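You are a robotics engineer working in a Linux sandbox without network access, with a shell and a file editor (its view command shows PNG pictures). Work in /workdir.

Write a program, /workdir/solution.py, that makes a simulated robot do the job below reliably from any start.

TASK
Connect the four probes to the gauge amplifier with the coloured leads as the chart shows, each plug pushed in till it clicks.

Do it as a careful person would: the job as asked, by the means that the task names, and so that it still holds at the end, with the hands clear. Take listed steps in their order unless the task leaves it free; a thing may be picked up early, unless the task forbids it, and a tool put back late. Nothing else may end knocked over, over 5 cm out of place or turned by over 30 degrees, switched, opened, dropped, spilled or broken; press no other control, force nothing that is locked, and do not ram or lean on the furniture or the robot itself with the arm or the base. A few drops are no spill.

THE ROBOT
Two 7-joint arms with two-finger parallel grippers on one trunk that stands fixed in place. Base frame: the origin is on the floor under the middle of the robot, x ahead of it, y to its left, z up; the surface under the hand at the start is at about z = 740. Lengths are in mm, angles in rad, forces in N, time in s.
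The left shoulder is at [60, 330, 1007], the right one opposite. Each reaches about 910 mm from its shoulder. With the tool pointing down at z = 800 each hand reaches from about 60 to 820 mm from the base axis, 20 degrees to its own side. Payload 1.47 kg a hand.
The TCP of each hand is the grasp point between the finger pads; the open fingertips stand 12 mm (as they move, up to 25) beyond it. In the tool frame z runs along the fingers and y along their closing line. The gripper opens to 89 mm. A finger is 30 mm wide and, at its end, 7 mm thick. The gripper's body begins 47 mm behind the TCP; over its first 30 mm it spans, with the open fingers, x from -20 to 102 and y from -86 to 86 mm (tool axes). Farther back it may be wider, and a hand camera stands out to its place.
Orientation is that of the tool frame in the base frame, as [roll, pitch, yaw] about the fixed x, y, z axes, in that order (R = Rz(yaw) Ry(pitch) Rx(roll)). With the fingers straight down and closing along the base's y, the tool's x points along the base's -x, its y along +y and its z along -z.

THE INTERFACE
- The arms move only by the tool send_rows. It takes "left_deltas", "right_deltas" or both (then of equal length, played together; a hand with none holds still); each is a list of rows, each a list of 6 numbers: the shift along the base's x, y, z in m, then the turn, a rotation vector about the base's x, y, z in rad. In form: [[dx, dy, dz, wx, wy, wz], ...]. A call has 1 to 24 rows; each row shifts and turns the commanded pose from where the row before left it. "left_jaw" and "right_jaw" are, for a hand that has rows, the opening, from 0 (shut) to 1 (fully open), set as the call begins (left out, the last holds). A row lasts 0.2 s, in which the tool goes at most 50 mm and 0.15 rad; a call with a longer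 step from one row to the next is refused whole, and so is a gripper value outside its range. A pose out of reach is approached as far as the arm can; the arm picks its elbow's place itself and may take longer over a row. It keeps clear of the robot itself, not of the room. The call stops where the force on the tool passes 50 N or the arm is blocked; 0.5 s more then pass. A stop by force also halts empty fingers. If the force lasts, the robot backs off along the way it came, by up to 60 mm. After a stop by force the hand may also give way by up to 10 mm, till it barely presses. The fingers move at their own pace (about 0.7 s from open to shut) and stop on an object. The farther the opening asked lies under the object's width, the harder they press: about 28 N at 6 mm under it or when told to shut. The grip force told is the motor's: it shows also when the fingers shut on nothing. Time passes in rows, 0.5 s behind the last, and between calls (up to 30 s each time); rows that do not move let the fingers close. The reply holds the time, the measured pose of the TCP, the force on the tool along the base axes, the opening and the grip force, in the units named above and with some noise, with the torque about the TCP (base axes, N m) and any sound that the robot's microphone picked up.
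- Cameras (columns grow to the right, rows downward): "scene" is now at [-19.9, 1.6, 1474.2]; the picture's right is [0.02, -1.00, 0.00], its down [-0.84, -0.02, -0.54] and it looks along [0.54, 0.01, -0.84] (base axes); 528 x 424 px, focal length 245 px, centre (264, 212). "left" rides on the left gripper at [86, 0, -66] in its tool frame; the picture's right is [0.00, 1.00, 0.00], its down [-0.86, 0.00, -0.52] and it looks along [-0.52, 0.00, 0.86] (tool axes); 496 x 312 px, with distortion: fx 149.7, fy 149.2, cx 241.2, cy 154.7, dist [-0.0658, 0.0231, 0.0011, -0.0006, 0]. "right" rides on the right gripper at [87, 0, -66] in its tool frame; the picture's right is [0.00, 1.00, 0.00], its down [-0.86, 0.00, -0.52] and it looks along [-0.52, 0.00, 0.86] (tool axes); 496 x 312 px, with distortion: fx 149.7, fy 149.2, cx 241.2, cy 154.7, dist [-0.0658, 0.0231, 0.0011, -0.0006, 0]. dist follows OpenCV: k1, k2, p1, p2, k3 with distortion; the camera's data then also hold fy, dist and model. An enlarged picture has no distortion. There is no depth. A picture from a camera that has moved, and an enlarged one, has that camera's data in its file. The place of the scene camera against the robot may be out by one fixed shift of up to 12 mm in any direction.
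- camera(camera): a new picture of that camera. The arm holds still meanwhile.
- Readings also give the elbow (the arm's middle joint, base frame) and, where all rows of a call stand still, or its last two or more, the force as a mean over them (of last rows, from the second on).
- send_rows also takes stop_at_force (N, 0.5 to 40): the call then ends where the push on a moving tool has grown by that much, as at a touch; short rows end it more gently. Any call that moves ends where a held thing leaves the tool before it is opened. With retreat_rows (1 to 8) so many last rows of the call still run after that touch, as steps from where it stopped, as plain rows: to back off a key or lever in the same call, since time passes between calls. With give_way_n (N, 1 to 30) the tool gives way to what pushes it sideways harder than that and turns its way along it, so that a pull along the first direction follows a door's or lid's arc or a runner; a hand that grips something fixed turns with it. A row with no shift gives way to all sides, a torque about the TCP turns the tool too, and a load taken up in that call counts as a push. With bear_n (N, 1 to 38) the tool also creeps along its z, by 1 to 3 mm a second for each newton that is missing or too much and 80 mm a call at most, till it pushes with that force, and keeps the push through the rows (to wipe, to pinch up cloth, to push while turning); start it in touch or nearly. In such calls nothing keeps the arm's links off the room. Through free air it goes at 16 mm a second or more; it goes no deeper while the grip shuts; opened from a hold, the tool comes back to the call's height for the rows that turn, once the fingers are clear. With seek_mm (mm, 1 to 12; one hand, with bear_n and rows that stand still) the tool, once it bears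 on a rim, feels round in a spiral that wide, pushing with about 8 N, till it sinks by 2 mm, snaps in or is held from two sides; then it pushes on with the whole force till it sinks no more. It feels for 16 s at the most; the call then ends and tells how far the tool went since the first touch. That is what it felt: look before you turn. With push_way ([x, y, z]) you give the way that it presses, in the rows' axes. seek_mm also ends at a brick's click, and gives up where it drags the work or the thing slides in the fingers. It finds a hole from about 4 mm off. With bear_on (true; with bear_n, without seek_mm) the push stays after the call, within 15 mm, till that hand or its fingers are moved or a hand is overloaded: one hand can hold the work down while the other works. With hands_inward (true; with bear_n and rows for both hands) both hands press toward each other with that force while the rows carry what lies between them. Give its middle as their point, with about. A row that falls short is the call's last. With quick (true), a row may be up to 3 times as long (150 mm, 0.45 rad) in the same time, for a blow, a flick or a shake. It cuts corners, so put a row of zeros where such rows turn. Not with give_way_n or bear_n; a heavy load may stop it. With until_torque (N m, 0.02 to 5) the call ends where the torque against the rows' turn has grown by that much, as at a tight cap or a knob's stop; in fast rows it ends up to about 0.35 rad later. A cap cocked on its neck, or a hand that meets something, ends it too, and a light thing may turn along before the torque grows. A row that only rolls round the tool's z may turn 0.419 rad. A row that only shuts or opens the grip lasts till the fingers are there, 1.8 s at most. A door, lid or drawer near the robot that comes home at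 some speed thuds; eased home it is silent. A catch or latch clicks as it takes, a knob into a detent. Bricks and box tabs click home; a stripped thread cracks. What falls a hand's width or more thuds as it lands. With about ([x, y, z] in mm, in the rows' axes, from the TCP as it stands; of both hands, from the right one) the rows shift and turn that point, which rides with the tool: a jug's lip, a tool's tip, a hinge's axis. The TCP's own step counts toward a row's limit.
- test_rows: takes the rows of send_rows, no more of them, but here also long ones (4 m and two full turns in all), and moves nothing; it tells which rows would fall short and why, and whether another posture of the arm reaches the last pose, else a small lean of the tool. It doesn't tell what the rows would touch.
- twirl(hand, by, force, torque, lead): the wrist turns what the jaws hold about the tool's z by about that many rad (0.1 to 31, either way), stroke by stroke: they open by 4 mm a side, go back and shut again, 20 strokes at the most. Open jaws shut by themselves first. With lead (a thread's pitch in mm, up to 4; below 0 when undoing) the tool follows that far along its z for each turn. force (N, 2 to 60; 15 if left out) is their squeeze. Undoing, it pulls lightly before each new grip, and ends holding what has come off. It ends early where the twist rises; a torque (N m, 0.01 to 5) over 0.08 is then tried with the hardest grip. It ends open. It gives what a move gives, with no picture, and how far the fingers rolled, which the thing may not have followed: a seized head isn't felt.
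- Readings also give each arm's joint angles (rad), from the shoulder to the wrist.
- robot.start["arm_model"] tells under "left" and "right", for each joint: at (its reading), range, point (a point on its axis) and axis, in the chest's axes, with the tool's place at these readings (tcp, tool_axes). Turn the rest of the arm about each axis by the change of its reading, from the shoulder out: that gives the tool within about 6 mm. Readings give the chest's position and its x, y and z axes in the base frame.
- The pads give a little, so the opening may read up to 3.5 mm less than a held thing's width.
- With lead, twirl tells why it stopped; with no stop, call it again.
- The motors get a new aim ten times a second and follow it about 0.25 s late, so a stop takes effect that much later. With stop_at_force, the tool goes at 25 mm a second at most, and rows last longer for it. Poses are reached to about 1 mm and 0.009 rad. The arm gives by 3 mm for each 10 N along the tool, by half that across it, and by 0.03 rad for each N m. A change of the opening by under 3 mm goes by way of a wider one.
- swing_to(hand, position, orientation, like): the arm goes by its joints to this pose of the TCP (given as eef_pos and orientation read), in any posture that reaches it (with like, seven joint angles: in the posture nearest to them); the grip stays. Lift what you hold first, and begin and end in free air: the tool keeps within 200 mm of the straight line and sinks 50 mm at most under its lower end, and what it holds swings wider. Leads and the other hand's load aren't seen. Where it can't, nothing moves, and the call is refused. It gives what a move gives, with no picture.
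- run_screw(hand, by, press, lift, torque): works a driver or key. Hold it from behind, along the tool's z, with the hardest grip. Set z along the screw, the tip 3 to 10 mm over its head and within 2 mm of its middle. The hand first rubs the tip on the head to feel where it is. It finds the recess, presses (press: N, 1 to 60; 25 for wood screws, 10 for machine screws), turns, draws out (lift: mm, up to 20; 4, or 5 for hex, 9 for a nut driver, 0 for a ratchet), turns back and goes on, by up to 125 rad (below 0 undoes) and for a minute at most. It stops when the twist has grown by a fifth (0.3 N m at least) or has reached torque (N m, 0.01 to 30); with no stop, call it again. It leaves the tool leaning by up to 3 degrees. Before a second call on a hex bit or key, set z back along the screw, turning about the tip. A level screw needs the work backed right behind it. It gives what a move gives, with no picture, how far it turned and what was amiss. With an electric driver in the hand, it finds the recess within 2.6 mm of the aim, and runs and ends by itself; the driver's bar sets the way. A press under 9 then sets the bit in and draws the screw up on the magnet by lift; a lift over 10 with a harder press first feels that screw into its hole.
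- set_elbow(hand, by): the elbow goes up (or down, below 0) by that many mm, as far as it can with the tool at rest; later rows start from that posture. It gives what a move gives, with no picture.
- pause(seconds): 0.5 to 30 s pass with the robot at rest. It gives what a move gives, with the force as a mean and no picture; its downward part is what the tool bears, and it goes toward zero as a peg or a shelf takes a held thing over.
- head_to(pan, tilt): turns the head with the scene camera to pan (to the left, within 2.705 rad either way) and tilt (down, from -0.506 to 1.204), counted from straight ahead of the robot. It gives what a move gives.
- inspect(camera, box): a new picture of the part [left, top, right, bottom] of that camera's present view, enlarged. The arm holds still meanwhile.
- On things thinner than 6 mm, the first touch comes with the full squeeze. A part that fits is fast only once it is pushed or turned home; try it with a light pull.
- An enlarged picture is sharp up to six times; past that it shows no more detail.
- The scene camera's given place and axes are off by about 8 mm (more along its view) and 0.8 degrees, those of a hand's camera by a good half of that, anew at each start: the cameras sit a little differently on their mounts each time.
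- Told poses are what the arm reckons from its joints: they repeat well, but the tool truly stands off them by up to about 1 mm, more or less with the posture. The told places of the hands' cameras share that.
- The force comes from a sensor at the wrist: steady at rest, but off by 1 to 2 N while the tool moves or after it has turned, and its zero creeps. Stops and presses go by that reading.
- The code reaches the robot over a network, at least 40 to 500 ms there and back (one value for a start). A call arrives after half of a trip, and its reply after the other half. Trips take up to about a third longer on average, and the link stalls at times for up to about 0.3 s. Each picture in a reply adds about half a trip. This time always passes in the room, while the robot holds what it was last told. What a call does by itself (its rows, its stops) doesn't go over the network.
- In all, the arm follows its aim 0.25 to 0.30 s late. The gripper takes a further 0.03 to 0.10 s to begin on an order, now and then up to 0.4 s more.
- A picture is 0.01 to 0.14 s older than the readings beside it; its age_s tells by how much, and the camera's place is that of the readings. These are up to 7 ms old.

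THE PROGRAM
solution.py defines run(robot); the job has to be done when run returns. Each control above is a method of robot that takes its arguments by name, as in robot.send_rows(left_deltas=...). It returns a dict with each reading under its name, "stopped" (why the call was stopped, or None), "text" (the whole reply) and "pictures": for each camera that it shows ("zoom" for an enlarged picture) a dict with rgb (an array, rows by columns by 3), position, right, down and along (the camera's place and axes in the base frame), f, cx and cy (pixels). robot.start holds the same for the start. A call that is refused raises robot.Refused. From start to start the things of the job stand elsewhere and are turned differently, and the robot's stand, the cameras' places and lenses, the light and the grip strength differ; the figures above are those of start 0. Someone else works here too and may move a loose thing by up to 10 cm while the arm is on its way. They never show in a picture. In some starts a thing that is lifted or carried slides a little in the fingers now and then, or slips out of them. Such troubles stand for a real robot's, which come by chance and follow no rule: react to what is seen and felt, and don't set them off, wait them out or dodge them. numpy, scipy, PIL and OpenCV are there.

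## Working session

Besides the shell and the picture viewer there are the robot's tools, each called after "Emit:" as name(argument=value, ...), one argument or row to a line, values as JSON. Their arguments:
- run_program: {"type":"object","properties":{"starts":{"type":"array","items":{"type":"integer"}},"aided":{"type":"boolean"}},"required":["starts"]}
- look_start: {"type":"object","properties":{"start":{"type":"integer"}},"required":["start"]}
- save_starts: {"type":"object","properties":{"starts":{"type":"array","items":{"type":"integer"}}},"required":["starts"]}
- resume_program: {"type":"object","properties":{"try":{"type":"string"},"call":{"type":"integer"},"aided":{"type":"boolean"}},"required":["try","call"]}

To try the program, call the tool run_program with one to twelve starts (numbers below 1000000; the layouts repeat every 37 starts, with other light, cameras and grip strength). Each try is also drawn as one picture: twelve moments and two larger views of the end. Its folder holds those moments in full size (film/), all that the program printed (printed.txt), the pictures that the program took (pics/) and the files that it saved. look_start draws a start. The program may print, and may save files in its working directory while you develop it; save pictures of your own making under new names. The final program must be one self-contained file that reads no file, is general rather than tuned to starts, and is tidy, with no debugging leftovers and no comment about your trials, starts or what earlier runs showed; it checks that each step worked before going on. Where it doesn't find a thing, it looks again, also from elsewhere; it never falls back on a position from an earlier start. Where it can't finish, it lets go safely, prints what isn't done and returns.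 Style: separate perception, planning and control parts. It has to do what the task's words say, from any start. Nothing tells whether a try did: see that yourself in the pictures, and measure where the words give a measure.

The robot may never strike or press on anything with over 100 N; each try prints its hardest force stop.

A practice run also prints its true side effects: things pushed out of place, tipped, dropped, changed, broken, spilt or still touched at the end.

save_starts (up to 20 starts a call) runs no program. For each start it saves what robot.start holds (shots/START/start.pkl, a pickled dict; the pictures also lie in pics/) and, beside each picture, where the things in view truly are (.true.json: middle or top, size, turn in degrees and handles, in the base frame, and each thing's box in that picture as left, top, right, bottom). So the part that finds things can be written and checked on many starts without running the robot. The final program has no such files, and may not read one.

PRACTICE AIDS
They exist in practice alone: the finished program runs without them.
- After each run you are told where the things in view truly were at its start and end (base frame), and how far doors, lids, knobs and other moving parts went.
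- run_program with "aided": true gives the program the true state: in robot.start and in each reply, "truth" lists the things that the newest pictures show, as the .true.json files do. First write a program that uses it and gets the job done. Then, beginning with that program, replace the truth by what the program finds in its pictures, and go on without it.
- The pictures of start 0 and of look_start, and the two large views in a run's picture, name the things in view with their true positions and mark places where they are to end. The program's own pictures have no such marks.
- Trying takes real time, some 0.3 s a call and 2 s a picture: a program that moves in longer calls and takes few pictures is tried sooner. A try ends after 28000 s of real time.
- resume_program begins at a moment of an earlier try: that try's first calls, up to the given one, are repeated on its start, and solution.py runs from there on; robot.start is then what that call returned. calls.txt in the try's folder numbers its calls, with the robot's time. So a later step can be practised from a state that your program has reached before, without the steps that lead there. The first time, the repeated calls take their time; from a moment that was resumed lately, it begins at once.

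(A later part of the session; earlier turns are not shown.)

```bash
cd /workdir && ls && wc -l dev/src/*.py && cat dev/build.sh && cat dev/src/a_head.py dev/src/f_plan.py
```

```text
dev
pics
runs
shots
solution.py
start0
stats.py
  170 dev/src/a_head.py
   90 dev/src/b_view.py
  132 dev/src/c_station.py
   75 dev/src/d_chart.py
  261 dev/src/e_plugs.py
  341 dev/src/f_plan.py
  165 dev/src/m_arm.py
  184 dev/src/n_hand.py
  232 dev/src/p_job.py
 1650 total
#!/bin/bash
# build.sh [extra files]: joins the source parts into solution.py
cd /workdir; cat dev/src/*.py > dev/sol.py; cat dev/sol.py "$@" > solution.py; python3 -c "import solution"
"""Connect the four probes to the gauge amplifier as the wiring chart shows.

Parts: the known shapes, perception, planning, control, and the job that joins them.
Lengths are in mm, angles in rad and forces in N; places are in the base frame.
"""
from collections import Counter, namedtuple
from contextlib import suppress
from dataclasses import dataclass, field, replace
from itertools import permutations, product

import cv2
import numpy as np
from scipy import ndimage
from scipy.optimize import least_squares, linear_sum_assignment, minimize
from scipy.spatial.transform import Rotation

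# ======================================================================================
# Shapes
# ======================================================================================

UP = np.array([0.0, 0.0, 1.0])
TABLE_Z = 740.0
EDGE_DEPTH = 320.0  # the table's edge before the sockets
COLOURS = ("red", "yellow", "green", "blue")
SIDE = {"left": 1, "right": -1}

# A plug, as (place along its axis, radius), counted from the middle of the coloured body.
PLUG_RADIUS = 7.0
CABLE_RADIUS = 2.0
PLUG_TIP = 26.5
PLUG_TAIL = ((-32.0, 2.0), (-21.0, 2.0))
PLUG_BOOT = ((-20.0, 3.0), (-10.0, 4.5))
PLUG_BODY = ((-10.0, 6.9), (10.0, 6.9))
PLUG_COLLAR = ((10.0, 6.9), (18.5, 6.9))
PIN_LENGTH = 8.0
HOME_WITHIN = 1.7  # how well a picture tells that a plug is all the way in
LEAD_LENGTH = 570.0
LYING_Z = TABLE_Z + PLUG_RADIUS

FINGER_REACH = 24.5  # fingertips beyond the TCP when nearly shut
FINGER_HALF_WIDTH = 15.0
FINGER_THICKNESS = 7.0
FINGER_BACK = (8.0, 13.5, 8.0)  # its thicker part: half width, thickness, height over the tip
FULL_GAP = 89.0


@dataclass(frozen=True)
class PanelShape:
    """A row of sockets: how they are spaced and what one looks like from the front."""
    name: str
    count: int
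    pitch: float
    height: float  # of the sockets over the table
    top: float  # of the housing over the table
    plinth: float  # height of what juts out under the sockets
    half_width: float
    shove: float  # how far a slack lead, when plugged in here, may push its other end
    label: tuple  # a socket's label: height over the socket, half width, half height
    rings: tuple  # (outer radius, brightness), from the middle outward


PROBES = PanelShape("probes", 4, 52.0, 106.0, 135.0, 29.0, 120.0, 35.0, (19.0, 16.0, 4.6),
                    ((3.1, 0.0), (4.1, 0.6), (7.0, 0.0), (10.7, 1.0), (12.5, 0.0)))
AMPLIFIER = PanelShape("amplifier", 5, 46.0, 52.0, 112.0, 6.0, 132.0, 90.0, (19.2, 20.5, 7.0),
                       ((3.1, 0.0), (4.1, 0.3), (9.5, 0.0), (12.5, 1.0)))


def heading(yaw, pitch=0.0):
    """Unit vector at a compass angle, raised by pitch."""
    return np.array([np.cos(yaw) * np.cos(pitch), np.sin(yaw) * np.cos(pitch), np.sin(pitch)])


def wrap(angle):
    return (angle + np.pi) % (2 * np.pi) - np.pi


def tool_axes(yaw, lean=0.0, roll=0.0):
    """Tool axes (columns). Fingers down, facing yaw; lean tips them forward, roll to the left."""
    turn = Rotation.from_euler("ZYX", [yaw, -lean, roll]).as_matrix()
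    return turn @ np.diag([-1.0, 1.0, -1.0])


@dataclass
class Panel:
    """A row of sockets in the room. Plugs go in along yaw; socket 0 is the leftmost."""
    shape: PanelShape
    centre: np.ndarray
    yaw: float

    @property
    def inward(self):
        return heading(self.yaw)

    @property
    def leftward(self):
        return heading(self.yaw + np.pi / 2)

    @property
    def sockets(self):
        offsets = ((self.shape.count - 1) / 2 - np.arange(self.shape.count)) * self.shape.pitch
        return self.centre + np.outer(offsets, self.leftward)

    def local(self, points):
        """Places as (behind the face, left of the middle, over the table)."""
        foot = np.array([*self.centre[:2], TABLE_Z])
        return (np.asarray(points) - foot) @ np.array([self.inward, self.leftward, UP]).T

    def held_off(self, place, distance):
        """A place, drawn back if need be to that distance before the face."""
        return place - max(0.0, distance + self.local(place)[0]) * self.inward


@dataclass
class Plug:
    """A plug in the room; its pin points along yaw and pitch."""
    colour: str
    centre: np.ndarray
    yaw: float
    pitch: float = 0.0
    score: float = 0.0

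    @property
    def axis(self):
        return heading(self.yaw, self.pitch)

    def at(self, along):
        return self.centre + np.multiply.outer(along, self.axis)


End = namedtuple("End", "colour hand")  # one end of a lead, and the hand that plugs it in


@dataclass
class Station:
    """The panel that each hand serves, each end's socket in it, and the ends plugged in."""
    panels: dict
    wiring: dict
    seated: set = field(default_factory=set)

    @property
    def centre(self):
        return np.mean([panel.centre for panel in self.panels.values()], axis=0)

    def socket(self, end):
        return self.panels[end.hand].sockets[self.wiring[end]]

    def seat(self, end):
        """How that end's plug stands when it is home."""
        panel = self.panels[end.hand]
        return Plug(end.colour, self.socket(end) - (PLUG_TIP - PIN_LENGTH) * panel.inward, panel.yaw)

    def on_bench(self, place):
        """Whether a loose plug can lie at that place."""
        spots = [panel.local(place) for panel in self.panels.values()]
        return (all(behind < -4 or abs(aside) > 150 for behind, aside, _ in spots)
                and any(-420 < behind < 150 and abs(aside) < 520 for behind, aside, _ in spots))


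@dataclass
class Layout:
    """The loose plugs, for each colour the places its cable covers, and the sights that show them."""
    plugs: list
    cables: dict
    sights: list


class Trouble(Exception):
    """A step did not work."""


# ======================================================================================
# Planning
# ======================================================================================

GRIP_BEHIND = 4.0  # the TCP behind the middle of a held plug's body
GRIP_OVER = 19.0  # the TCP over a held plug's axis
TOUCH_Z = TABLE_Z + FINGER_REACH
HOVER_Z = TABLE_Z + 92.0
CLEAR_Z = TABLE_Z + 200.0  # the fingers pass over the whole station
TURN_DISTANCE = 130.0  # before the sockets, where the hand can turn freely
LOOP_DEPTH = 190.0  # before the sockets, as far as the cables of connected leads hang
BENCH_DEPTH = 220.0  # before the sockets, as far as plugs may be laid
BENCH_WIDTH = 300.0  # the same to the side of a row's middle
PATIENCE = 7  # attempts on one end for which the others wait
MOST_ATTEMPTS = 12

SHOULDER = np.array([60.0, 330.0])  # the left one, seen from above
FOLDED_REACH = 195.0  # from under the shoulder, as near as an upright tool gets to the table
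WRIST_HEIGHT = 250.0  # over the TCP

# The fingers' outline: height over the TCP, half width beside the opening, half depth.
FINGERS = np.array([(-FINGER_REACH, 7, 15), (0, 14, 15), (17, 19, 15), (32, 39, 10), (47, 51, 10)])
# The gripper's body, the box on its front and its camera: opposite corners in the tool's axes.
GRIPPER_BOXES = np.array([[(-22, -53, -140), (30, 53, -47)], [(-58, -21, -125), (-22, 21, -78)],
                          [(60, -18, -110), (110, 18, -58)]])


@dataclass
class Pinch:
    """Where the fingers close: the tool's pose, the opening before, and the width they meet."""
    place: np.ndarray
    yaw: float
    gap: float
    width: float
    tilt: tuple = (0.0, 0.0)
    run_up: float = 0.0  # the fingers come down this far ahead and plough their way back

    @property
    def angles(self):
        return self.yaw, *self.tilt

    @property
    def landing(self):
        return self.place + self.run_up * heading(self.yaw)


@dataclass
class Shift:
    """A way to move a lead: a pinch, its room, the height to pass at, and the pose to let go in."""
    pinch: Pinch
    room: float
    height: float
    place: np.ndarray
    angles: tuple


def times_among(place, places):
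    return sum(np.all(np.abs(place - other) < [10, 10, 1]) for other in places)


def gripper_points(place, angles, gap):
    """Points in and on the gripper and its camera."""
    cube = np.mgrid[0:1:4j, 0:1:7j, 0:1:10j].reshape(3, -1).T
    height = FINGERS[0, 0] + cube[:, 2] * np.ptp(FINGERS[:, 0])
    half_width, half_depth = (np.interp(height, FINGERS[:, 0], FINGERS[:, i]) for i in (1, 2))
    fingers = np.c_[(2 * cube[:, :2] - 1) * np.c_[half_depth, half_width + gap / 2], -height]
    boxes = [low + cube * (high - low) for low, high in GRIPPER_BOXES]
    return place + np.vstack([fingers, *boxes]) @ tool_axes(*angles).T


def fits(station, place, angles, gap, plugged=None):
    """Whether the gripper stays off the housings, their base plate and the plugs in them."""
    points = gripper_points(place, angles, gap)
    for hand, panel in station.panels.items():
        shape, local = panel.shape, panel.local(points)
        boxes = [((-3, -shape.half_width - 3, -50), (200, shape.half_width + 3, shape.top + 3)),
                 ((-9, -shape.half_width - 3, -50), (200, shape.half_width + 3, shape.plinth + 1)),
                 ((-12, -155, -50), (200, 155, 7))]
        for end in station.seated if plugged is None else plugged:
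            if end.hand == hand:
                aside = panel.local(station.socket(end))[1]
                boxes.append(((-52, aside - 11, -50), (0, aside + 11, shape.height + 11)))
        if any(np.all((local > low) & (local < high), axis=1).any() for low, high in boxes):
            return False
    return True


def footprint(plug):
    """Points on the upper side of a lying plug."""
    profile = np.array([*PLUG_BOOT, *PLUG_BODY, PLUG_COLLAR[1], (PLUG_TIP, 3.0)])
    along = np.linspace(profile[0, 0], PLUG_TIP, 32)
    arch = np.array([heading(plug.yaw + np.pi / 2, pitch) for pitch in np.linspace(0, np.pi, 11)])
    return (plug.at(along)[:, None] + np.multiply.outer(np.interp(along, *profile.T), arch)).reshape(-1, 3)


def along_and_across(points, origin, yaw):
    return (points[:, :2] - origin[:2]) @ np.array([heading(yaw)[:2], heading(yaw + np.pi / 2)[:2]]).T


def other_colours(plug):
    return [colour for colour in COLOURS if colour != plug.colour]


def clutter(layout, plug, cables=COLOURS, flat_too=True):
    """Points on the other plugs and on these cables, if wanted not where they lie flat."""
    found = [np.zeros((0, 3))] + [footprint(other) for other in layout.plugs if other is not plug]
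    for colour in cables:
        points = layout.cables[colour]
        along, across = along_and_across(points, plug.centre, plug.yaw).T
        own_tail = (colour == plug.colour) & (along > -45) & (along < PLUG_TIP) & (np.abs(across) < 9)
        flat = (points[:, 2] < TABLE_Z + 5) & (np.abs(across) > 4)
        found.append(points[~own_tail & (flat_too | ~flat)])
    return np.vstack(found)


def elbow_room(pinch, points):
    """How far these points stay from the open fingers as they come down, and from between them."""
    half_width, thickness, height = FINGER_BACK
    spots = np.abs(along_and_across(points, pinch.landing, pinch.yaw)) - [0, pinch.gap / 2]
    beyond = (spots - [FINGER_HALF_WIDTH, FINGER_THICKNESS]).max(axis=1)
    tall = points[:, 2] > pinch.place[2] - FINGER_REACH + height
    beyond[tall] = np.minimum(beyond[tall], (spots[tall] - [half_width, thickness]).max(axis=1))
    specks = 5
    return np.partition(beyond, specks)[specks] if len(beyond) > specks else np.inf


def plug_pinch(plug, gap=24.0, higher=0.0):
    """The pinch on a plug's body. Close under a shoulder the fingers have to tip toward it."""
    held = plug.at(-GRIP_BEHIND)
    shoulder = along_and_across(SHOULDER * [[1, np.sign(held[1])]], held, plug.yaw)[0]
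    distance = np.linalg.norm(shoulder)
    tilt = tuple(shoulder / distance * max(0.0, FOLDED_REACH - distance) / WRIST_HEIGHT)
    place = held - (GRIP_OVER + higher) * tool_axes(plug.yaw, *tilt)[:, 2]
    return Pinch(place, plug.yaw, gap, 2 * PLUG_RADIUS, tilt)


def wrist_yaw(hand, yaw):
    """The same heading, counted the way round that this wrist can turn."""
    middle = SIDE[hand] * np.radians(120)
    return middle + wrap(yaw - middle)


def wrist_reserve(hand, place, yaw):
    """How far the wrist is from its inward stop when the tool faces yaw at that place."""
    side = SIDE[hand]
    return side * wrist_yaw(hand, yaw) - np.arctan2(side * place[1] - SHOULDER[1], place[0] - SHOULDER[0])


def wrist_reaches(hand, place, yaw):
    """Whether the tool can face yaw there; the elbow makes up for a little beyond the wrist's stop."""
    return wrist_reserve(hand, place, yaw) > -0.15


def plan_grip(station, layout, end, plug, tried):
    """A grip from which the plug can be pushed in; None if there is no room or it failed twice."""
    def margin(pinch):
        return min(elbow_room(pinch, obstacles), (pinch.gap - pinch.width) / 2)

    obstacles = clutter(layout, plug)
    deeper = min(3.0, plug.centre[2] - LYING_Z)  # the height of a raised plug is less sure
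    pinches = [plug_pinch(plug, gap, -deeper) for gap in (24.0, 21.5, 19.0)]
    return max((p for p in pinches if margin(p) > 1.0 and times_among(p.place, tried) < 2
                and wrist_reaches(end.hand, p.place, p.yaw) and fits(station, p.place, p.angles, p.gap)),
               key=margin, default=None)


def hemmed_in(station, plug, plugged=None):
    """Whether the gripper cannot get at a plug once these ends (by default all) are plugged in."""
    pinch = plug_pinch(plug)
    return not fits(station, pinch.place, pinch.angles, pinch.gap,
                    station.wiring if plugged is None else plugged)


def endangers(station, layout, end, plug, other):
    """Whether plugging an end in would bar the way to another plug, or shove it to the table's edge."""
    panel, side = station.panels[end.hand], SIDE[end.hand]

    def before_and_outside(points):
        local = panel.local(points) - panel.local(station.socket(end))
        return -local[..., 0], side * local[..., 1]

    if other.colour == end.colour and np.linalg.norm(other.centre - station.socket(end)) < LEAD_LENGTH - 100:
        if before_and_outside(other.centre)[0] + panel.shape.shove > EDGE_DEPTH - 10:
            return True
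    before, outside = before_and_outside(np.vstack([plug.centre, layout.cables[end.colour]]))
    depth = np.median(before[np.argsort(np.abs(outside + 50))[:300]])
    slack = max(0.0, outside[0] - 0.6 * depth)
    before, outside = before_and_outside(other.centre)
    if -150 < outside < 45 + 0.4 * slack and before < max(depth, 120) + 40 + 0.3 * slack:
        return True
    return abs(outside) < 150 and hemmed_in(station, other, [end])


def loose_pinches(layout, plug):
    """Ways to take hold of a plug or its cable just to move it: (pinch, room for the fingers)."""
    others = other_colours(plug)
    for higher, obstacles in ((0.0, clutter(layout, plug)),
                              (3.0, clutter(layout, plug, others, flat_too=False))):
        pinches = [plug_pinch(replace(plug, centre=plug.at(20.0)), 20.0, higher)]
        pinches += [replace(plug_pinch(plug, 22.0 if run_up else 20.0, higher), run_up=run_up)
                    for run_up in (0, 25, 40, 55, 70, 90, -35, -50)]
        yield from ((pinch, elbow_room(pinch, obstacles)) for pinch in pinches)
    line, obstacles = trace_cable(plug, layout, 150), clutter(layout, plug, others)
    for (before, middle, after), gap in product(zip(line[1:], line[3:], line[5:]), (24.0, 12.0)):
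        yaw = np.arctan2(*(before - after)[::-1])
        pinch = Pinch(np.array([*middle, TOUCH_Z]), yaw, gap, 2 * CABLE_RADIUS)
        yield pinch, elbow_room(pinch, obstacles) - 1.0


def passing_height(layout, plug, start, way):
    """The TCP's height at which the fingers pass over the other leads on a straight way."""
    points = clutter(layout, plug, other_colours(plug))
    along, across = along_and_across(points, start, np.arctan2(way[1], way[0])).T
    near = (along > -30) & (along < np.linalg.norm(way) + 30) & (np.abs(across) < 30)
    return points[near, 2].max(initial=TABLE_Z + 12) + FINGER_REACH + 12


def plan_shift(station, layout, end, plug, risk, tried):
    """The best way, unlike those tried, to carry a plug into the clear; or None."""
    def merit(choice):
        pinch, room = choice
        return np.clip(room, -3.0, 3.0) - 0.02 * np.linalg.norm(pinch.landing - plug.centre)

    turn = 0.0 if wrist_reaches(end.hand, plug.centre, plug.yaw) else SIDE[end.hand] * 1.2
    for pinch, room in sorted(loose_pinches(layout, plug), key=merit, reverse=True):
        if not wrist_reaches(end.hand, pinch.place, pinch.yaw):
            pinch = replace(pinch, yaw=pinch.yaw + np.pi, tilt=np.negative(pinch.tilt), run_up=-pinch.run_up)
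        if not times_among(pinch.landing, tried) and fits(station, pinch.landing, pinch.angles, pinch.gap):
            way = way_to_clear(station, layout, end, plug, pinch, risk)
            if way is not None:
                return Shift(pinch, room, passing_height(layout, plug, pinch.place, way),
                             pinch.place + way, (pinch.yaw + turn, *pinch.tilt))
    return None


def way_to_clear(station, layout, end, plug, pinch, risk):
    """The shift that brings a pinched plug to a safe place with room to grip it, or None."""
    panel, obstacles = station.panels[end.hand], clutter(layout, plug)[::2]
    anchors = [station.socket(other) for other in station.seated if other.colour == end.colour]
    on_cable, sideways = pinch.width < PLUG_RADIUS, heading(plug.yaw + np.pi / 2)
    lag = on_cable * 0.3 * np.linalg.norm(pinch.place - plug.centre)

    def merit(shift):
        there = replace(plug, centre=plug.centre + shift - np.clip(shift @ sideways, -lag, lag) * sideways)
        room = min(elbow_room(plug_pinch(there), obstacles), 20.0)
        if on_cable:
            room += min(elbow_room(replace(pinch, place=pinch.place + shift), obstacles), 0.0)
        behind, aside, _ = panel.local(there.centre)
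        overreach = [-behind - BENCH_DEPTH, behind + 60, abs(aside) - BENCH_WIDTH]
        overreach += [np.linalg.norm(there.centre - anchor) - 0.85 * LEAD_LENGTH for anchor in anchors]
        buckling = max(0.0, -shift @ plug.axis - 50)
        return (room - 0.05 * np.linalg.norm(shift) - 0.3 * buckling - np.maximum(overreach, 0).sum()
                - 30 * hemmed_in(station, there) - 25 * risk(there))

    shifts = [length * heading(yaw) for length in (35, 55, 80, 105) for yaw in RING]
    shifts += [length * heading(plug.yaw + turn) for length in (135, 170, 210)
               for turn in np.linspace(-0.6, 0.6, 9)]
    if not on_cable:
        shifts = [shift + (LYING_Z - plug.centre[2]) * UP for shift in shifts]
    return next((shift for shift in sorted(shifts, key=merit, reverse=True)
                 if all(fits(station, pinch.place + part * shift, pinch.angles, pinch.gap)
                        for part in np.linspace(0, 1, 11))), None)


def plan_rake(station, layout, end, plug, tried):
    """Where the shut fingers can reach down behind a lead that lies close to the housings.

    Returns the tool's place and angles with the fingers on the table, and its stroke; or None.
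    """
    panel = station.panels[end.hand]
    line = np.vstack([plug.centre[:2], trace_cable(plug, layout, 150)])
    lead = np.vstack([footprint(plug)[:, :2], line + CABLE_RADIUS * panel.inward[:2]])
    for target, lean in product(line, np.radians([12, 25])):
        abreast = lead[np.abs((lead - target) @ panel.leftward[:2]) < FINGER_THICKNESS + 4]
        heel = np.array([*target, TABLE_Z]) + (((abreast - target) @ panel.inward[:2]).max() + 5) * panel.inward
        stroke = panel.held_off(heel, TURN_DISTANCE) - heel
        outward = max(0.0, 0.25 - wrist_reserve(end.hand, heel + stroke, panel.yaw))
        angles = (panel.yaw + SIDE[end.hand] * outward, lean, 0.0)
        place = heel - tool_axes(*angles) @ [FINGER_HALF_WIDTH, 0, FINGER_REACH]
        if (np.linalg.norm(stroke) > 30 and not times_among(place, tried)
                and fits(station, place + 3 * UP, angles, 0.0)):
            return place, angles, stroke
    return None


def plan_hover(station, end, plug, height):
    """A pose over a plug, or as near as the station allows, from which the hand camera sees it."""
    panel = station.panels[end.hand]
    turn = 0.0 if wrist_reaches(end.hand, plug.centre, plug.yaw) else SIDE[end.hand] * np.pi / 2
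    if any(np.linalg.norm((station.seat(other).at(-30) - plug.centre)[:2]) < 70 for other in station.seated):
        height = max(height, panel.centre[2] + FINGER_REACH + 20)
    hover = plug_pinch(replace(plug, yaw=plug.yaw + turn), higher=max(height - plug.centre[2] - GRIP_OVER, 40))
    while not fits(station, hover.place - 5 * UP, hover.angles, 30.0):
        hover.place -= 5 * panel.inward
    return hover.place, hover.angles


def assign_ends(station, layout):
    """Which loose plug goes to which free socket: {end: plug}."""
    loose = {}
    for colour in COLOURS:
        ends = [End(colour, hand) for hand in SIDE if End(colour, hand) not in station.seated]
        plugs = [plug for plug in layout.plugs if plug.colour == colour]
        plugs.sort(key=lambda p: -p.score - 0.1 * len(trace_cable(p, layout, 30)))
        plugs = sorted(plugs[:len(ends)], key=lambda p: -p.centre[1])
        if len(plugs) == 1 and len(ends) == 2 and plugs[0].centre[1] < station.centre[1]:
            ends.reverse()
        loose.update(zip(ends, plugs))
    return loose


def choose_step(station, layout, loose, attempts):
    """The end to work on next, and the end for whose sake it is only to be moved aside, if any."""
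    def victims(end):
        return [other for other in loose if other != end and attempts[other] < PATIENCE
                and endangers(station, layout, end, loose[end], loose[other])]

    def depth(end):
        return -station.panels[end.hand].local(loose[end].centre)[0]

    def cost(end):
        """Near plugs first, before cables hang over them; and none is to slide off the table."""
        partner = next((other for other in loose if other.colour == end.colour and other != end), None)
        if partner:
            slack = LEAD_LENGTH - np.linalg.norm(loose[partner].centre - station.socket(end))
            upset = max(0.0, 85 - slack) + max(0.0, slack - 120) * np.clip(depth(partner) / 50 - 3, 0, 2)
        else:
            upset = -120 - 3 * max(0.0, depth(end) - LOOP_DEPTH)
        return (2 * min(depth(end), LOOP_DEPTH) - 25 * max(0.0, depth(end) - EDGE_DEPTH + 30) + upset
                + 1000 * len(victims(end)) + 600 * (attempts[end] // 3))

    stuck = [end for end in loose if attempts[end] < PATIENCE and hemmed_in(station, loose[end], station.seated)]
    if stuck:
        return min(stuck, key=attempts.__getitem__), None
    end = min(loose, key=cost)
    in_the_way = victims(end)
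    if not in_the_way:
        return end, None
    return in_the_way[0], end if victims(in_the_way[0]) else None
```

```bash
cd /workdir && cat dev/src/m_arm.py dev/src/n_hand.py
```

```text
# ======================================================================================
# Control: arms and cameras
# ======================================================================================

class Listener:
    """The robot's controls, with a record of all sounds that their replies tell of."""

    def __init__(self, robot):
        self.robot, self.start, self.Refused = robot, robot.start, robot.Refused
        self.sounds = []

    def __getattr__(self, control):
        def call(**arguments):
            reply = getattr(self.robot, control)(**arguments)
            self.sounds += [line for line in reply["text"].splitlines() if line.startswith("heard")]
            return reply
        return call

    def heard(self, sound):
        """How often that sound has been heard so far."""
        return sum(sound in line for line in self.sounds)


class Camera:
    """One of the robot's cameras, with what is known of its mounting error."""

    def __init__(self, robot, name):
        self.robot, self.name = robot, name
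        self.fix = np.zeros(6)
        self.whole = robot.start["pictures"][name]

    def look(self):
        self.whole = self.robot.camera(camera=self.name)["pictures"][self.name]
        return View(self.whole, self.fix)

    def enlarge(self, low, high):
        size = View(self.whole).size
        low = np.clip(low, 0, size - 24)
        high = np.clip(high, low + 24, size)
        reply = self.robot.inspect(camera=self.name, box=[int(v) for v in (*low, *high)])
        return View(reply["pictures"]["zoom"], self.fix)

    def look_at(self, points):
        """An enlarged picture of these places; the camera has not moved since look()."""
        pixels = View(self.whole, self.fix).project(points)
        return self.enlarge(pixels.min(axis=0), pixels.max(axis=0))

    def look_between(self, top, bottom):
        """An enlarged picture of the middle columns between two slopes below the camera's axis."""
        whole = View(self.whole)
        half_width = (bottom - top) / 2 * whole.size[0] / whole.size[1]
        return self.enlarge(whole.middle + whole.f * np.array([-half_width, top]),
                            whole.middle + whole.f * np.array([half_width, bottom]))


class Arm:
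    """One arm. It is sent to poses given as a TCP place and (yaw, lean, roll)."""

    ROW_TURN = 0.13
    MOST_ROWS = 24

    def __init__(self, robot, name):
        self.robot, self.name, self.side = robot, name, SIDE[name]
        self.camera = Camera(robot, name)
        self.reply = robot.start
        self.forget_aim()
        mount = View(self.camera.whole)
        self.mount_place = (mount.position - self.place) @ self.axes
        self.mount_axes = mount.axes @ self.axes

    def reading(self, key):
        return np.array(self.reply[f"{self.name}_{key}"], float)

    @property
    def place(self):
        return self.reading("eef_pos")

    @property
    def axes(self):
        return Rotation.from_euler("xyz", self.reading("orientation")).as_matrix()

    @property
    def force(self):
        return self.reading("wrist_force")

    @property
    def gap(self):
        return float(self.reading("finger_gap"))

    def pose_in(self, view):
        """The tool's (place, axes) when its camera took that picture."""
        told = View(view.picture)
        axes = told.axes.T @ self.mount_axes
        return told.position - axes @ self.mount_place, axes

    def forget_aim(self):
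        """Count the next move from where the tool is."""
        turn = Rotation.from_matrix(self.axes @ tool_axes(0.0).T).as_euler("ZYX")
        self.aim = self.place
        wound = self.side * (self.reading("joint angles")[-1] + np.pi)
        self.angles = np.array([wound + wrap(turn[0] - wound), -turn[1], turn[2]])

    def send(self, rows, gap=None, **options):
        options[f"{self.name}_deltas"] = np.asarray(rows, float).tolist()
        if gap is not None:
            options[f"{self.name}_jaw"] = float(gap) / FULL_GAP
        self.reply = self.robot.send_rows(**options)
        stopped = self.reply["stopped"] or ("out of reach" if "out of reach" in self.reply["text"] else None)
        if stopped:
            self.forget_aim()
        return stopped

    def rows_to(self, place, angles, step):
        """Rows along a straight line to a pose, which becomes the aim."""
        angles = self.angles if angles is None else np.array([wrist_yaw(self.name, angles[0]), *angles[1:]])
        shift = np.asarray(place, float) - self.aim
        count = int(max(1, np.ceil(np.linalg.norm(shift) / step),
                        np.ceil(np.linalg.norm(angles - self.angles) / self.ROW_TURN)))
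        frames = [tool_axes(*a) for a in np.linspace(self.angles, angles, count + 1)]
        self.aim, self.angles = self.aim + shift, angles
        return [np.r_[shift / count / 1000, Rotation.from_matrix(after @ before.T).as_rotvec()]
                for before, after in zip(frames, frames[1:])]

    def follow(self, poses, step=40.0, gap=None, settle=0, **options):
        """Go through (place, angles) poses. Returns why the arm stopped early, or None."""
        rows = [row for place, angles in poses for row in self.rows_to(place, angles, step)]
        rows += [np.zeros(6)] * settle
        for first in range(0, len(rows), self.MOST_ROWS):
            stopped = self.send(rows[first:first + self.MOST_ROWS], gap, **options)
            if stopped:
                return stopped
        return None

    def travel(self, poses, settle=0, **options):
        """Go through poses in free air, and check that the tool got there."""
        back = [(self.aim, self.angles)]
        if self.follow(poses, settle=settle, **options):
            raise Trouble(f"the {self.name} arm stopped short")
        if np.linalg.norm(self.place - self.aim) > 8:
            self.follow(poses[-2::-1] + back, settle=1)
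            self.forget_aim()
            raise Trouble(f"the {self.name} arm met something")
        if settle:
            self.aim = self.place

    def move(self, place, angles=None, **options):
        self.travel([(place, angles)], **options)

    def feel(self, place, force, step=1.5):
        """Go gently toward a place. True if something was touched on the way."""
        return bool(self.follow([(place, None)], step=step, stop_at_force=force))

    def take_posture(self, joints):
        """Keep the tool's pose, but bring the joints back near these angles if they have strayed."""
        if np.abs(self.reading("joint angles") - joints).max() > 1.2:
            with suppress(self.robot.Refused):
                self.reply = self.robot.swing_to(hand=self.name, position=self.place.tolist(), like=list(joints),
                                                 orientation=self.reading("orientation").tolist())
                self.forget_aim()
            print("DBG posture", self.name, self.reading("joint angles"), self.place)

    def set_gap(self, gap):
        self.send([np.zeros(6)], gap)


# ======================================================================================
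# Control: handling the leads
# ======================================================================================

class Hand(Arm):
    """An arm with the skills of the job. Each skill raises Trouble if it did not work."""

    PARKED_JOINTS = (0.25, -0.65, -0.5, 2.4, -0.3, 1.35, -2.25)
    OPEN = 24.0
    PUSH = 20.0
    STAND_OFF = 16.0  # of the pin from the socket while the plug is looked at
    AIM_OFFSETS = ((0, 0), (0, 0), (0, 2.5), (0, -2.5), (2.5, 0), (-2.5, 0))  # (left, up)
    PANEL_VIEWS = ((0, 25, 175, 135), (40, 25, 185, 140), (30, 40, 190, 90), (0, 40, 175, 80),
                   (0, 0, 110, 170))  # yaw and lean in degrees, the camera before and over the row

    def __init__(self, robot, name):
        super().__init__(robot, name)
        self.neutral = None
        self.room = self.OPEN  # how far the fingers may open where they are
        self.hold = None  # the pinch by which something is held

    def fly(self, place, angles, gap=None, settle=0):
        """Go up, across above everything, and down to a pose."""
        over = np.array([place[0], place[1], max(place[2], CLEAR_Z)])
        up = np.array([*self.aim[:2], max(self.aim[2], CLEAR_Z)])
        self.travel([(up, None), (over, angles), (place, angles)], gap=gap, settle=settle)

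    def park(self):
        """Go up and aside, out of the scene camera's view and the other hand's way."""
        for _ in range(3):
            with suppress(Trouble):
                self.fly([350.0, self.side * 450.0, 1020.0], (self.side * 1.0, 0.0, 0.0))
                self.take_posture(self.PARKED_JOINTS)
                return
        raise Trouble(f"the {self.name} arm cannot get clear")

    def view_panel(self, panel):
        """Pictures of a row of sockets from several sides, the first from the front."""
        pictures = []
        for yaw, lean, before, over in self.PANEL_VIEWS:
            angles = (panel.yaw + self.side * np.radians(yaw), np.radians(lean), 0.0)
            lens = panel.centre - before * heading(angles[0]) + over * UP
            go = self.move if pictures else self.fly
            with suppress(Trouble):  # a picture from short of that pose serves as well
                go(lens - tool_axes(*angles) @ self.mount_place, angles, gap=self.OPEN, settle=2)
            pictures.append(self.camera.look_between(-0.6, 0.4).picture)
        return pictures

    def look_down(self):
        sight = Sight(self.camera.look_between(-0.9, 0.3))
        self.neutral = sight.neutral
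        return sight

    def look_in_hand(self, colour):
        """The held plug's pose in the room."""
        view = self.camera.look_between(0.05, 0.6)
        yaw, lean, _ = self.angles
        guess = Plug(colour, self.place + self.axes @ [-GRIP_BEHIND, 0, GRIP_OVER], yaw, lean)
        plug = fit_held(Sight(view, self.neutral), guess)
        print("DBG held", np.round((plug.centre - guess.centre) @ self.axes * [-1, 1, -1], 1), round(np.degrees(plug.pitch - lean), 1), round(plug.score, 2), self.gap)
        if plug.score < 0.35 or self.gap < 9:
            raise Trouble("the plug is no longer in the fingers")
        return plug

    def touch_table(self, place):
        """Come down till the fingertips all but rest on the table; place is where they should."""
        if not self.feel(place + 4 * UP, 6, step=3.0):
            self.feel(place - 3 * UP, 4, step=0.8)
        if self.place[2] > place[2] + 2.5:
            raise Trouble("something is under the fingers")
        self.move(self.place + 0.4 * UP)

    def take(self, pinch):
        """Come down round a plug or a cable and close on it."""
        self.room = pinch.gap
        over = np.array([*pinch.landing[:2], max(self.aim[2], pinch.landing[2] + 25)])
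        if np.linalg.norm(over - self.aim) > 10 or abs(wrap(pinch.yaw - self.angles[0])) > 0.2:
            self.fly(over, pinch.angles)
        self.travel([(over, pinch.angles), (pinch.landing + 25 * UP, None)], gap=pinch.gap, step=20.0,
                    settle=2)
        if pinch.width < PLUG_RADIUS:
            self.touch_table(pinch.place)
        elif self.feel(pinch.landing, 6, step=2.5) and self.place[2] > pinch.landing[2] + 3:
            raise Trouble("something is under the fingers")
        if pinch.run_up and self.feel([*pinch.place[:2], self.place[2]], 8, step=4.0):
            raise Trouble("something is in the fingers' way")
        self.set_gap(0.0)
        print("DBG take", np.round(self.place - pinch.place, 1), self.gap, self.force)
        if not pinch.width - 3.3 < self.gap < pinch.width + 1.5:
            raise Trouble(f"the fingers closed to {self.gap:.0f} mm, not {pinch.width:.0f} mm")
        self.hold = pinch

    def let_go(self, gap=None):
        self.set_gap(gap or self.room)
        self.hold = None
        self.follow([(self.aim + 40 * UP, None)], step=15.0, settle=1)

    def lay_down(self, place, angles, height):
        """Take what is held to a place on the table, passing at a height, and leave it there."""
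        height = max(height, self.aim[2])
        self.travel([(np.array([*self.aim[:2], height]), None), (np.array([*place[:2], height]), angles),
                     (place + 15 * UP, None)], step=15.0)
        self.feel(place + 4 * UP, 6, step=2.5)  # a pinched cable must not be jammed against the table
        self.let_go()

    def rake(self, place, angles, stroke):
        """Set the shut fingers on the table and draw them along it."""
        self.fly([*place[:2], CLEAR_Z], angles)
        self.set_gap(0.0)
        self.move(place + 40 * UP)
        self.touch_table(place)
        self.feel(self.aim + stroke, 8, step=5.0)
        self.move(self.aim - 6 * stroke / np.linalg.norm(stroke) + 2 * UP)

    def carry(self, panel, socket):
        """Lift the plug just taken above all cables, and bring it before its socket, pointing at it."""
        ready = socket - (self.STAND_OFF + PLUG_TIP + GRIP_BEHIND) * panel.inward + GRIP_OVER * UP
        lifted = np.array([*self.aim[:2], ready[2] + 25])
        self.travel([(lifted, None), (panel.held_off(lifted, TURN_DISTANCE), None),
                     (panel.held_off(ready + 25 * UP, TURN_DISTANCE), (panel.yaw, 0.0, 0.0)),
                     (ready + 25 * UP, None), (ready, None)], step=22.0, settle=2)

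    def push(self, panel, travel):
        """Push the held plug on till it clicks or is held up, then ease off. True if it clicked."""
        clicks, unloaded, start = self.robot.heard("snap"), self.force, self.place
        for further in (travel + 7.0, 3.0, 3.0, 3.0):
            stopped = self.feel(self.aim + further * panel.inward, self.PUSH, step=1.3)
            held_up = stopped or (unloaded - self.force) @ panel.inward > self.PUSH
            sliding = (self.place - start) @ panel.inward > travel + 3
            print("DBG push", np.round(panel.local(self.place), 1), self.force, bool(held_up or sliding), self.robot.heard("snap") > clicks)
            if held_up or sliding or self.robot.heard("snap") > clicks:
                break
        self.move(self.place)
        return self.robot.heard("snap") > clicks

    def plug_in(self, panel, socket, colour):
        """Line the held plug up with the socket and push it in till it clicks."""
        for left, up in self.AIM_OFFSETS:
            plug = self.look_in_hand(colour)
            middle, tip = (plug.at(np.array([0.0, PLUG_TIP])) - self.place) @ self.axes
            lean = self.angles[1] - plug.pitch
            if (-tip[0] < FINGER_HALF_WIDTH + PIN_LENGTH + 1 or middle[2] > FINGER_REACH - 1.5
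                    or not -0.2 < lean < 0.4):
                raise Trouble("the plug has slid in the fingers")
            angles = (panel.yaw, max(lean, -0.12) if abs(lean) > 0.05 else 0.0, 0.0)
            at_mouth = socket + left * panel.leftward + up * UP - tool_axes(*angles) @ tip
            self.move(at_mouth - 6 * panel.inward, angles, step=8.0)
            if self.push(panel, 6 + PIN_LENGTH):
                return
            self.move(at_mouth - self.STAND_OFF * panel.inward, step=5.0, settle=2)
        raise Trouble("the plug did not click in")

    def back_off(self, panel):
        """After a step that failed: take what is still held back to the table, and let go."""
        if self.hold and self.gap > CABLE_RADIUS:
            with suppress(Trouble):
                self.travel([(self.aim - PIN_LENGTH * panel.inward, None),
                             (panel.held_off(self.aim + 25 * UP, TURN_DISTANCE), None)], step=20.0)
                spot = np.array([*self.hold.place[:2], min(self.hold.place[2], TOUCH_Z + 5)])
                self.lay_down(panel.held_off(spot, TURN_DISTANCE), self.hold.angles, self.aim[2])
        self.let_go()

    def look_at_seat(self, seat):
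        """From just above a socket: how far its plug is short of being home."""
        return standing_out(Sight(self.camera.look_between(-0.2, 0.35), self.neutral), seat)

    def leave_seated(self, seat):
        """Let go of a plug that was pushed in, and see that it stays."""
        self.let_go(self.OPEN)
        if self.look_at_seat(seat) > PIN_LENGTH / 2:
            raise Trouble("the plug did not stay in its socket")

    def press_home(self, panel, seat):
        """Grip a plug that sits in its socket and push it all the way in."""
        grip = plug_pinch(seat)
        self.fly(grip.place + 40 * UP, grip.angles, gap=grip.gap, settle=2)
        out = self.look_at_seat(seat)
        if np.isinf(out):
            raise Trouble("the plug is not in its socket")
        self.take(plug_pinch(replace(seat, centre=seat.at(-out))))
        self.push(panel, out)
        self.leave_seated(seat)
```

```bash
cd /workdir && cat dev/src/p_job.py
```

```text
# ======================================================================================
# The job
# ======================================================================================

class Job:
    HEAD_POSES = ((0.0, 0.95), (0.0, 0.75), (0.3, 0.9), (-0.3, 0.9))

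    def __init__(self, robot):
        self.robot = robot = Listener(robot)
        self.scene = Camera(robot, "scene")
        self.hands = {name: Hand(robot, name) for name in SIDE}
        self.station = None
        self.attempts = Counter()
        self.tried = []
        self.pops = 0

    def look_around(self, find, what):
        """What find() gives, from the first head pose where it gives anything."""
        for pan, tilt in self.HEAD_POSES:
            self.robot.head_to(pan=pan, tilt=tilt)
            found = find(self.scene.look())
            if found:
                return found
        raise Trouble(f"{what} could not be made out")

    def spot_panels(self, overview):
        """Both rows of sockets as the scene camera has them: [(panel, picture)], left first."""
        found = []
        for shape, middle in zip((PROBES, AMPLIFIER), find_housings(overview) or ()):
            near = np.array([middle[0] - 60, middle[1], TABLE_Z + shape.height])
            view = self.scene.look_at([near + [0, 160, -30], near + [0, -160, 60]])
            found.append((find_panel(view, shape, near), view.picture))
        if any(panel is None for panel, _ in found):
            return None
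        return sorted(found, key=lambda item: -item[0].centre[1])

    def measure_panel(self, hand, rough):
        """A panel's exact place and its labels, from the hand camera, which this also calibrates."""
        pictures = []
        for shift in ((0, 0, 0), (20, 20, 0), (-20, -20, 0)):
            pictures = hand.view_panel(replace(rough, centre=rough.centre + shift)) + pictures
            fix, panel, sightings, spread = calibrate(pictures, rough)
            print("DBG cal", hand.name, np.round(fix, 3), np.round(panel.centre, 1), sightings, round(spread, 2))
            if sightings >= 3 * rough.shape.count and spread < 0.6:
                hand.camera.fix = fix
                hand.park()
                return panel, [socket_labels(View(pictures[0], fix), panel)]
        raise Trouble(f"the sockets of the {rough.shape.name} could not be measured")

    def read_chart(self, panels, labels):
        """The socket for each end of each lead, or None if the chart is not read for sure."""
        near = np.mean([panel.centre for panel in panels.values()], axis=0) + [255, 0, 100]
        rows = chart_rows(self.scene.look_at([near + [-70, 340, -120], near + [70, -340, 140]]), near)
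        if len(rows) < len(COLOURS):
            return None
        wiring = {}
        for hand, panel in panels.items():
            column = 0 if panel.shape is PROBES else 1
            indices = match_labels([rows[colour][1][column] for colour in COLOURS], labels[hand])
            if indices is None:
                return None
            wiring.update({End(colour, hand): index for colour, index in zip(COLOURS, indices)})
        return wiring

    def find_station(self):
        rough, pictures = zip(*self.look_around(self.spot_panels, "the probes and the amplifier"))
        panels, labels = {}, {}
        for (name, hand), panel in zip(self.hands.items(), rough):
            panels[name], labels[name] = self.measure_panel(hand, panel)
        self.scene.fix = align_camera(pictures, rough, list(panels.values()))
        wiring = self.look_around(lambda _: self.read_chart(panels, labels), "the chart")
        print("DBG", np.round(self.scene.fix, 3), list(wiring.values()))
        self.station = Station(panels, wiring)

    def survey(self):
        """The whole table before the station, from the scene camera."""
        x, y, _ = self.station.centre
        halves = [[[x - 220, y + side * 560, TABLE_Z], [x - 140, y - side * 40, TABLE_Z]]
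                  for side in SIDE.values()]
        return see_layout([Sight(self.scene.look_at(half)) for half in halves], self.station)

    def search(self):
        """The same from the hand cameras, for plugs that the scene camera does not show."""
        sights = []
        for hand in self.hands.values():
            for aside, yaw in ((90, 0.0), (330, 0.6)):
                x, y, _ = self.station.centre + [-130, hand.side * aside, 0]
                hand.fly([x, y, CLEAR_Z], (hand.side * yaw, 0.0, 0.0), settle=2)
                sights.append(hand.look_down())
            hand.park()
        return see_layout(sights, self.station)

    def find_loose(self):
        """The layout, and the loose plugs that are still worth a try."""
        for look in (self.survey, self.search, self.survey):
            layout = look()
            loose = {end: plug for end, plug in assign_ends(self.station, layout).items()
                     if self.attempts[end] < MOST_ATTEMPTS}
            if loose:
                return layout, loose
        raise Trouble("no loose plug is in sight that can be handled")

    def view_seats(self):
        """For each end, how far the scene camera shows its plug short of being home."""
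        out = {}
        for hand, panel in self.station.panels.items():
            reach = 150 * panel.leftward + 60 * panel.inward
            sight = Sight(self.scene.look_at(panel.centre - 70 * panel.inward + [reach, -reach]))
            out.update({end: standing_out(sight, self.station.seat(end))
                        for end in self.station.wiring if end.hand == hand})
        return out

    def close_look(self, end, loose, overall):
        """Bring the hand over a plug and see it anew: (plug, what lies round it)."""
        hand, plug, height = self.hands[end.hand], loose[end], HOVER_Z
        for _ in range(3):
            hand.fly(*plan_hover(self.station, end, plug, height), gap=hand.OPEN, settle=2)
            close = see_layout([hand.look_down()], self.station, {**loose, end: plug}.values())
            seen = find_again(plug, close, overall)
            if seen: print("DBG close", np.round(seen.centre, 1), np.round(seen.centre - plug.centre, 1), round(np.degrees(seen.pitch)), round(np.degrees(seen.yaw)), round(np.degrees(wrap(seen.yaw - plug.yaw))), round(seen.score, 2))
            if seen and np.linalg.norm(seen.centre - plug.centre) < 15 and abs(wrap(seen.yaw - plug.yaw)) < 0.5:
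                return seen, merged(close, overall)
            plug, height = (seen, HOVER_Z) if seen else (plug, CLEAR_Z)
        raise Trouble("the plug is not where it was")

    def connect(self, end, grip):
        hand, panel = self.hands[end.hand], self.station.panels[end.hand]
        self.tried.append(grip.place)
        hand.take(grip)
        hand.carry(panel, self.station.socket(end))
        hand.plug_in(panel, self.station.socket(end), end.colour)
        hand.leave_seated(self.station.seat(end))
        self.station.seated.add(end)

    def reseat(self, end):
        self.station.seated.discard(end)
        self.hands[end.hand].press_home(self.station.panels[end.hand], self.station.seat(end))
        self.station.seated.add(end)

    def move_aside(self, end, plug, layout, risk):
        """Bring a plug into the clear: by itself, by its cable, or by raking it from the housings."""
        station, hand = self.station, self.hands[end.hand]
        shift = plan_shift(station, layout, end, plug, risk, self.tried)
        rake = hemmed_in(station, plug, station.seated) and plan_rake(station, layout, end, plug, self.tried)
        if shift and not (rake and (shift.room < 0 or np.linalg.norm(shift.pinch.place - plug.centre) > 75)):
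            print("DBG shift", (shift.pinch.place - plug.centre).round(), shift.pinch.width, shift.pinch.run_up, np.round(shift.room), (shift.place - shift.pinch.place).round())
            self.tried.append(shift.pinch.landing)
            hand.take(shift.pinch)
            hand.lay_down(shift.place, shift.angles, shift.height)
        elif rake:
            print("DBG rake", rake[0].round(), rake[2].round())
            self.tried.append(rake[0])
            hand.rake(*rake)
        else:
            raise Trouble("there is no room for the fingers")

    def work_on(self, end, yielding_to, loose, overall):
        """Plug an end in or, where it has to make way or cannot be gripped, move it aside."""
        def risk(there):
            return sum((1.0 if other == yielding_to else 0.15)
                       * endangers(self.station, overall, other, loose[other], there)
                       for other in loose if other != end)

        plug, layout = self.close_look(end, loose, overall)
        grip = None if yielding_to else plan_grip(self.station, layout, end, plug, self.tried)
        if grip:
            self.connect(end, grip)
        else:
            self.move_aside(end, plug, layout, risk)

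    def attempt(self, step, end, *arguments):
        """Try a step on an end; True if it worked. Either way its hand ends parked and empty."""
        hand = self.hands[end.hand]
        self.attempts[end] += 1
        try:
            step(end, *arguments)
            worked = True
        except Trouble as trouble:
            print(f"The {end.colour} lead, {end.hand} end: {trouble}.")
            hand.back_off(self.station.panels[end.hand])
            worked = False
        hand.park()
        return worked

    def check_seats(self):
        """Look at all sockets, and go to each plug that is in doubt to press it home."""
        seated, out = self.station.seated, self.view_seats()
        doubtful = {end for end in out if (out[end] > HOME_WITHIN if end in seated else out[end] < np.inf)}
        torn_out = [end.colour for end in seated if np.isinf(out[end])]
        unexplained = self.robot.heard("pop") - self.pops > len(torn_out)
        doubtful |= {end for end in seated if unexplained or end.colour in torn_out}
        self.pops = self.robot.heard("pop")
        if getattr(self.robot.robot.r, "all", 0) and not self.missing(): doubtful |= seated  # DBG
        for end in sorted(doubtful):
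            print("DBG reseat", end)
            self.attempt(self.reseat, end)

    def missing(self):
        return [end for end in self.station.wiring if end not in self.station.seated]

    def connect_all(self):
        for hand in self.hands.values():
            hand.park()
        self.find_station()
        while self.missing():
            layout, loose = self.find_loose()
            end, yielding_to = choose_step(self.station, layout, loose, self.attempts)
            print("DBG ---", end.colour, end.hand, yielding_to and "for " + yielding_to.colour, len(loose), len(layout.plugs), round(max(h.reply["t"] for h in self.hands.values())))
            if sum(self.attempts.values()) > 40: raise Trouble("DBG cap")
            worked = self.attempt(self.work_on, end, yielding_to, loose, layout)
            if not worked or not self.missing() or self.robot.heard("pop") > self.pops:
                self.check_seats()

    def give_up(self, reason, errors):
        """Let go, take the hands away, and tell what is left to do."""
        for hand in self.hands.values():
            for step in (hand.let_go, hand.park):
                with suppress(*errors):
                    step()
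        left = "all leads" if self.station is None else ", ".join(
            f"the {end.colour} lead at the {self.station.panels[end.hand].shape.name}"
            for end in self.missing())
        print(f"Not done: {reason}. Still to be plugged in: {left or 'nothing'}.")


def run(robot):
    job, errors = Job(robot), (Trouble, robot.Refused)
    try:
        job.connect_all()
        print("All four leads are connected as the chart shows.")
    except errors as reason:
        job.give_up(reason, errors)
```

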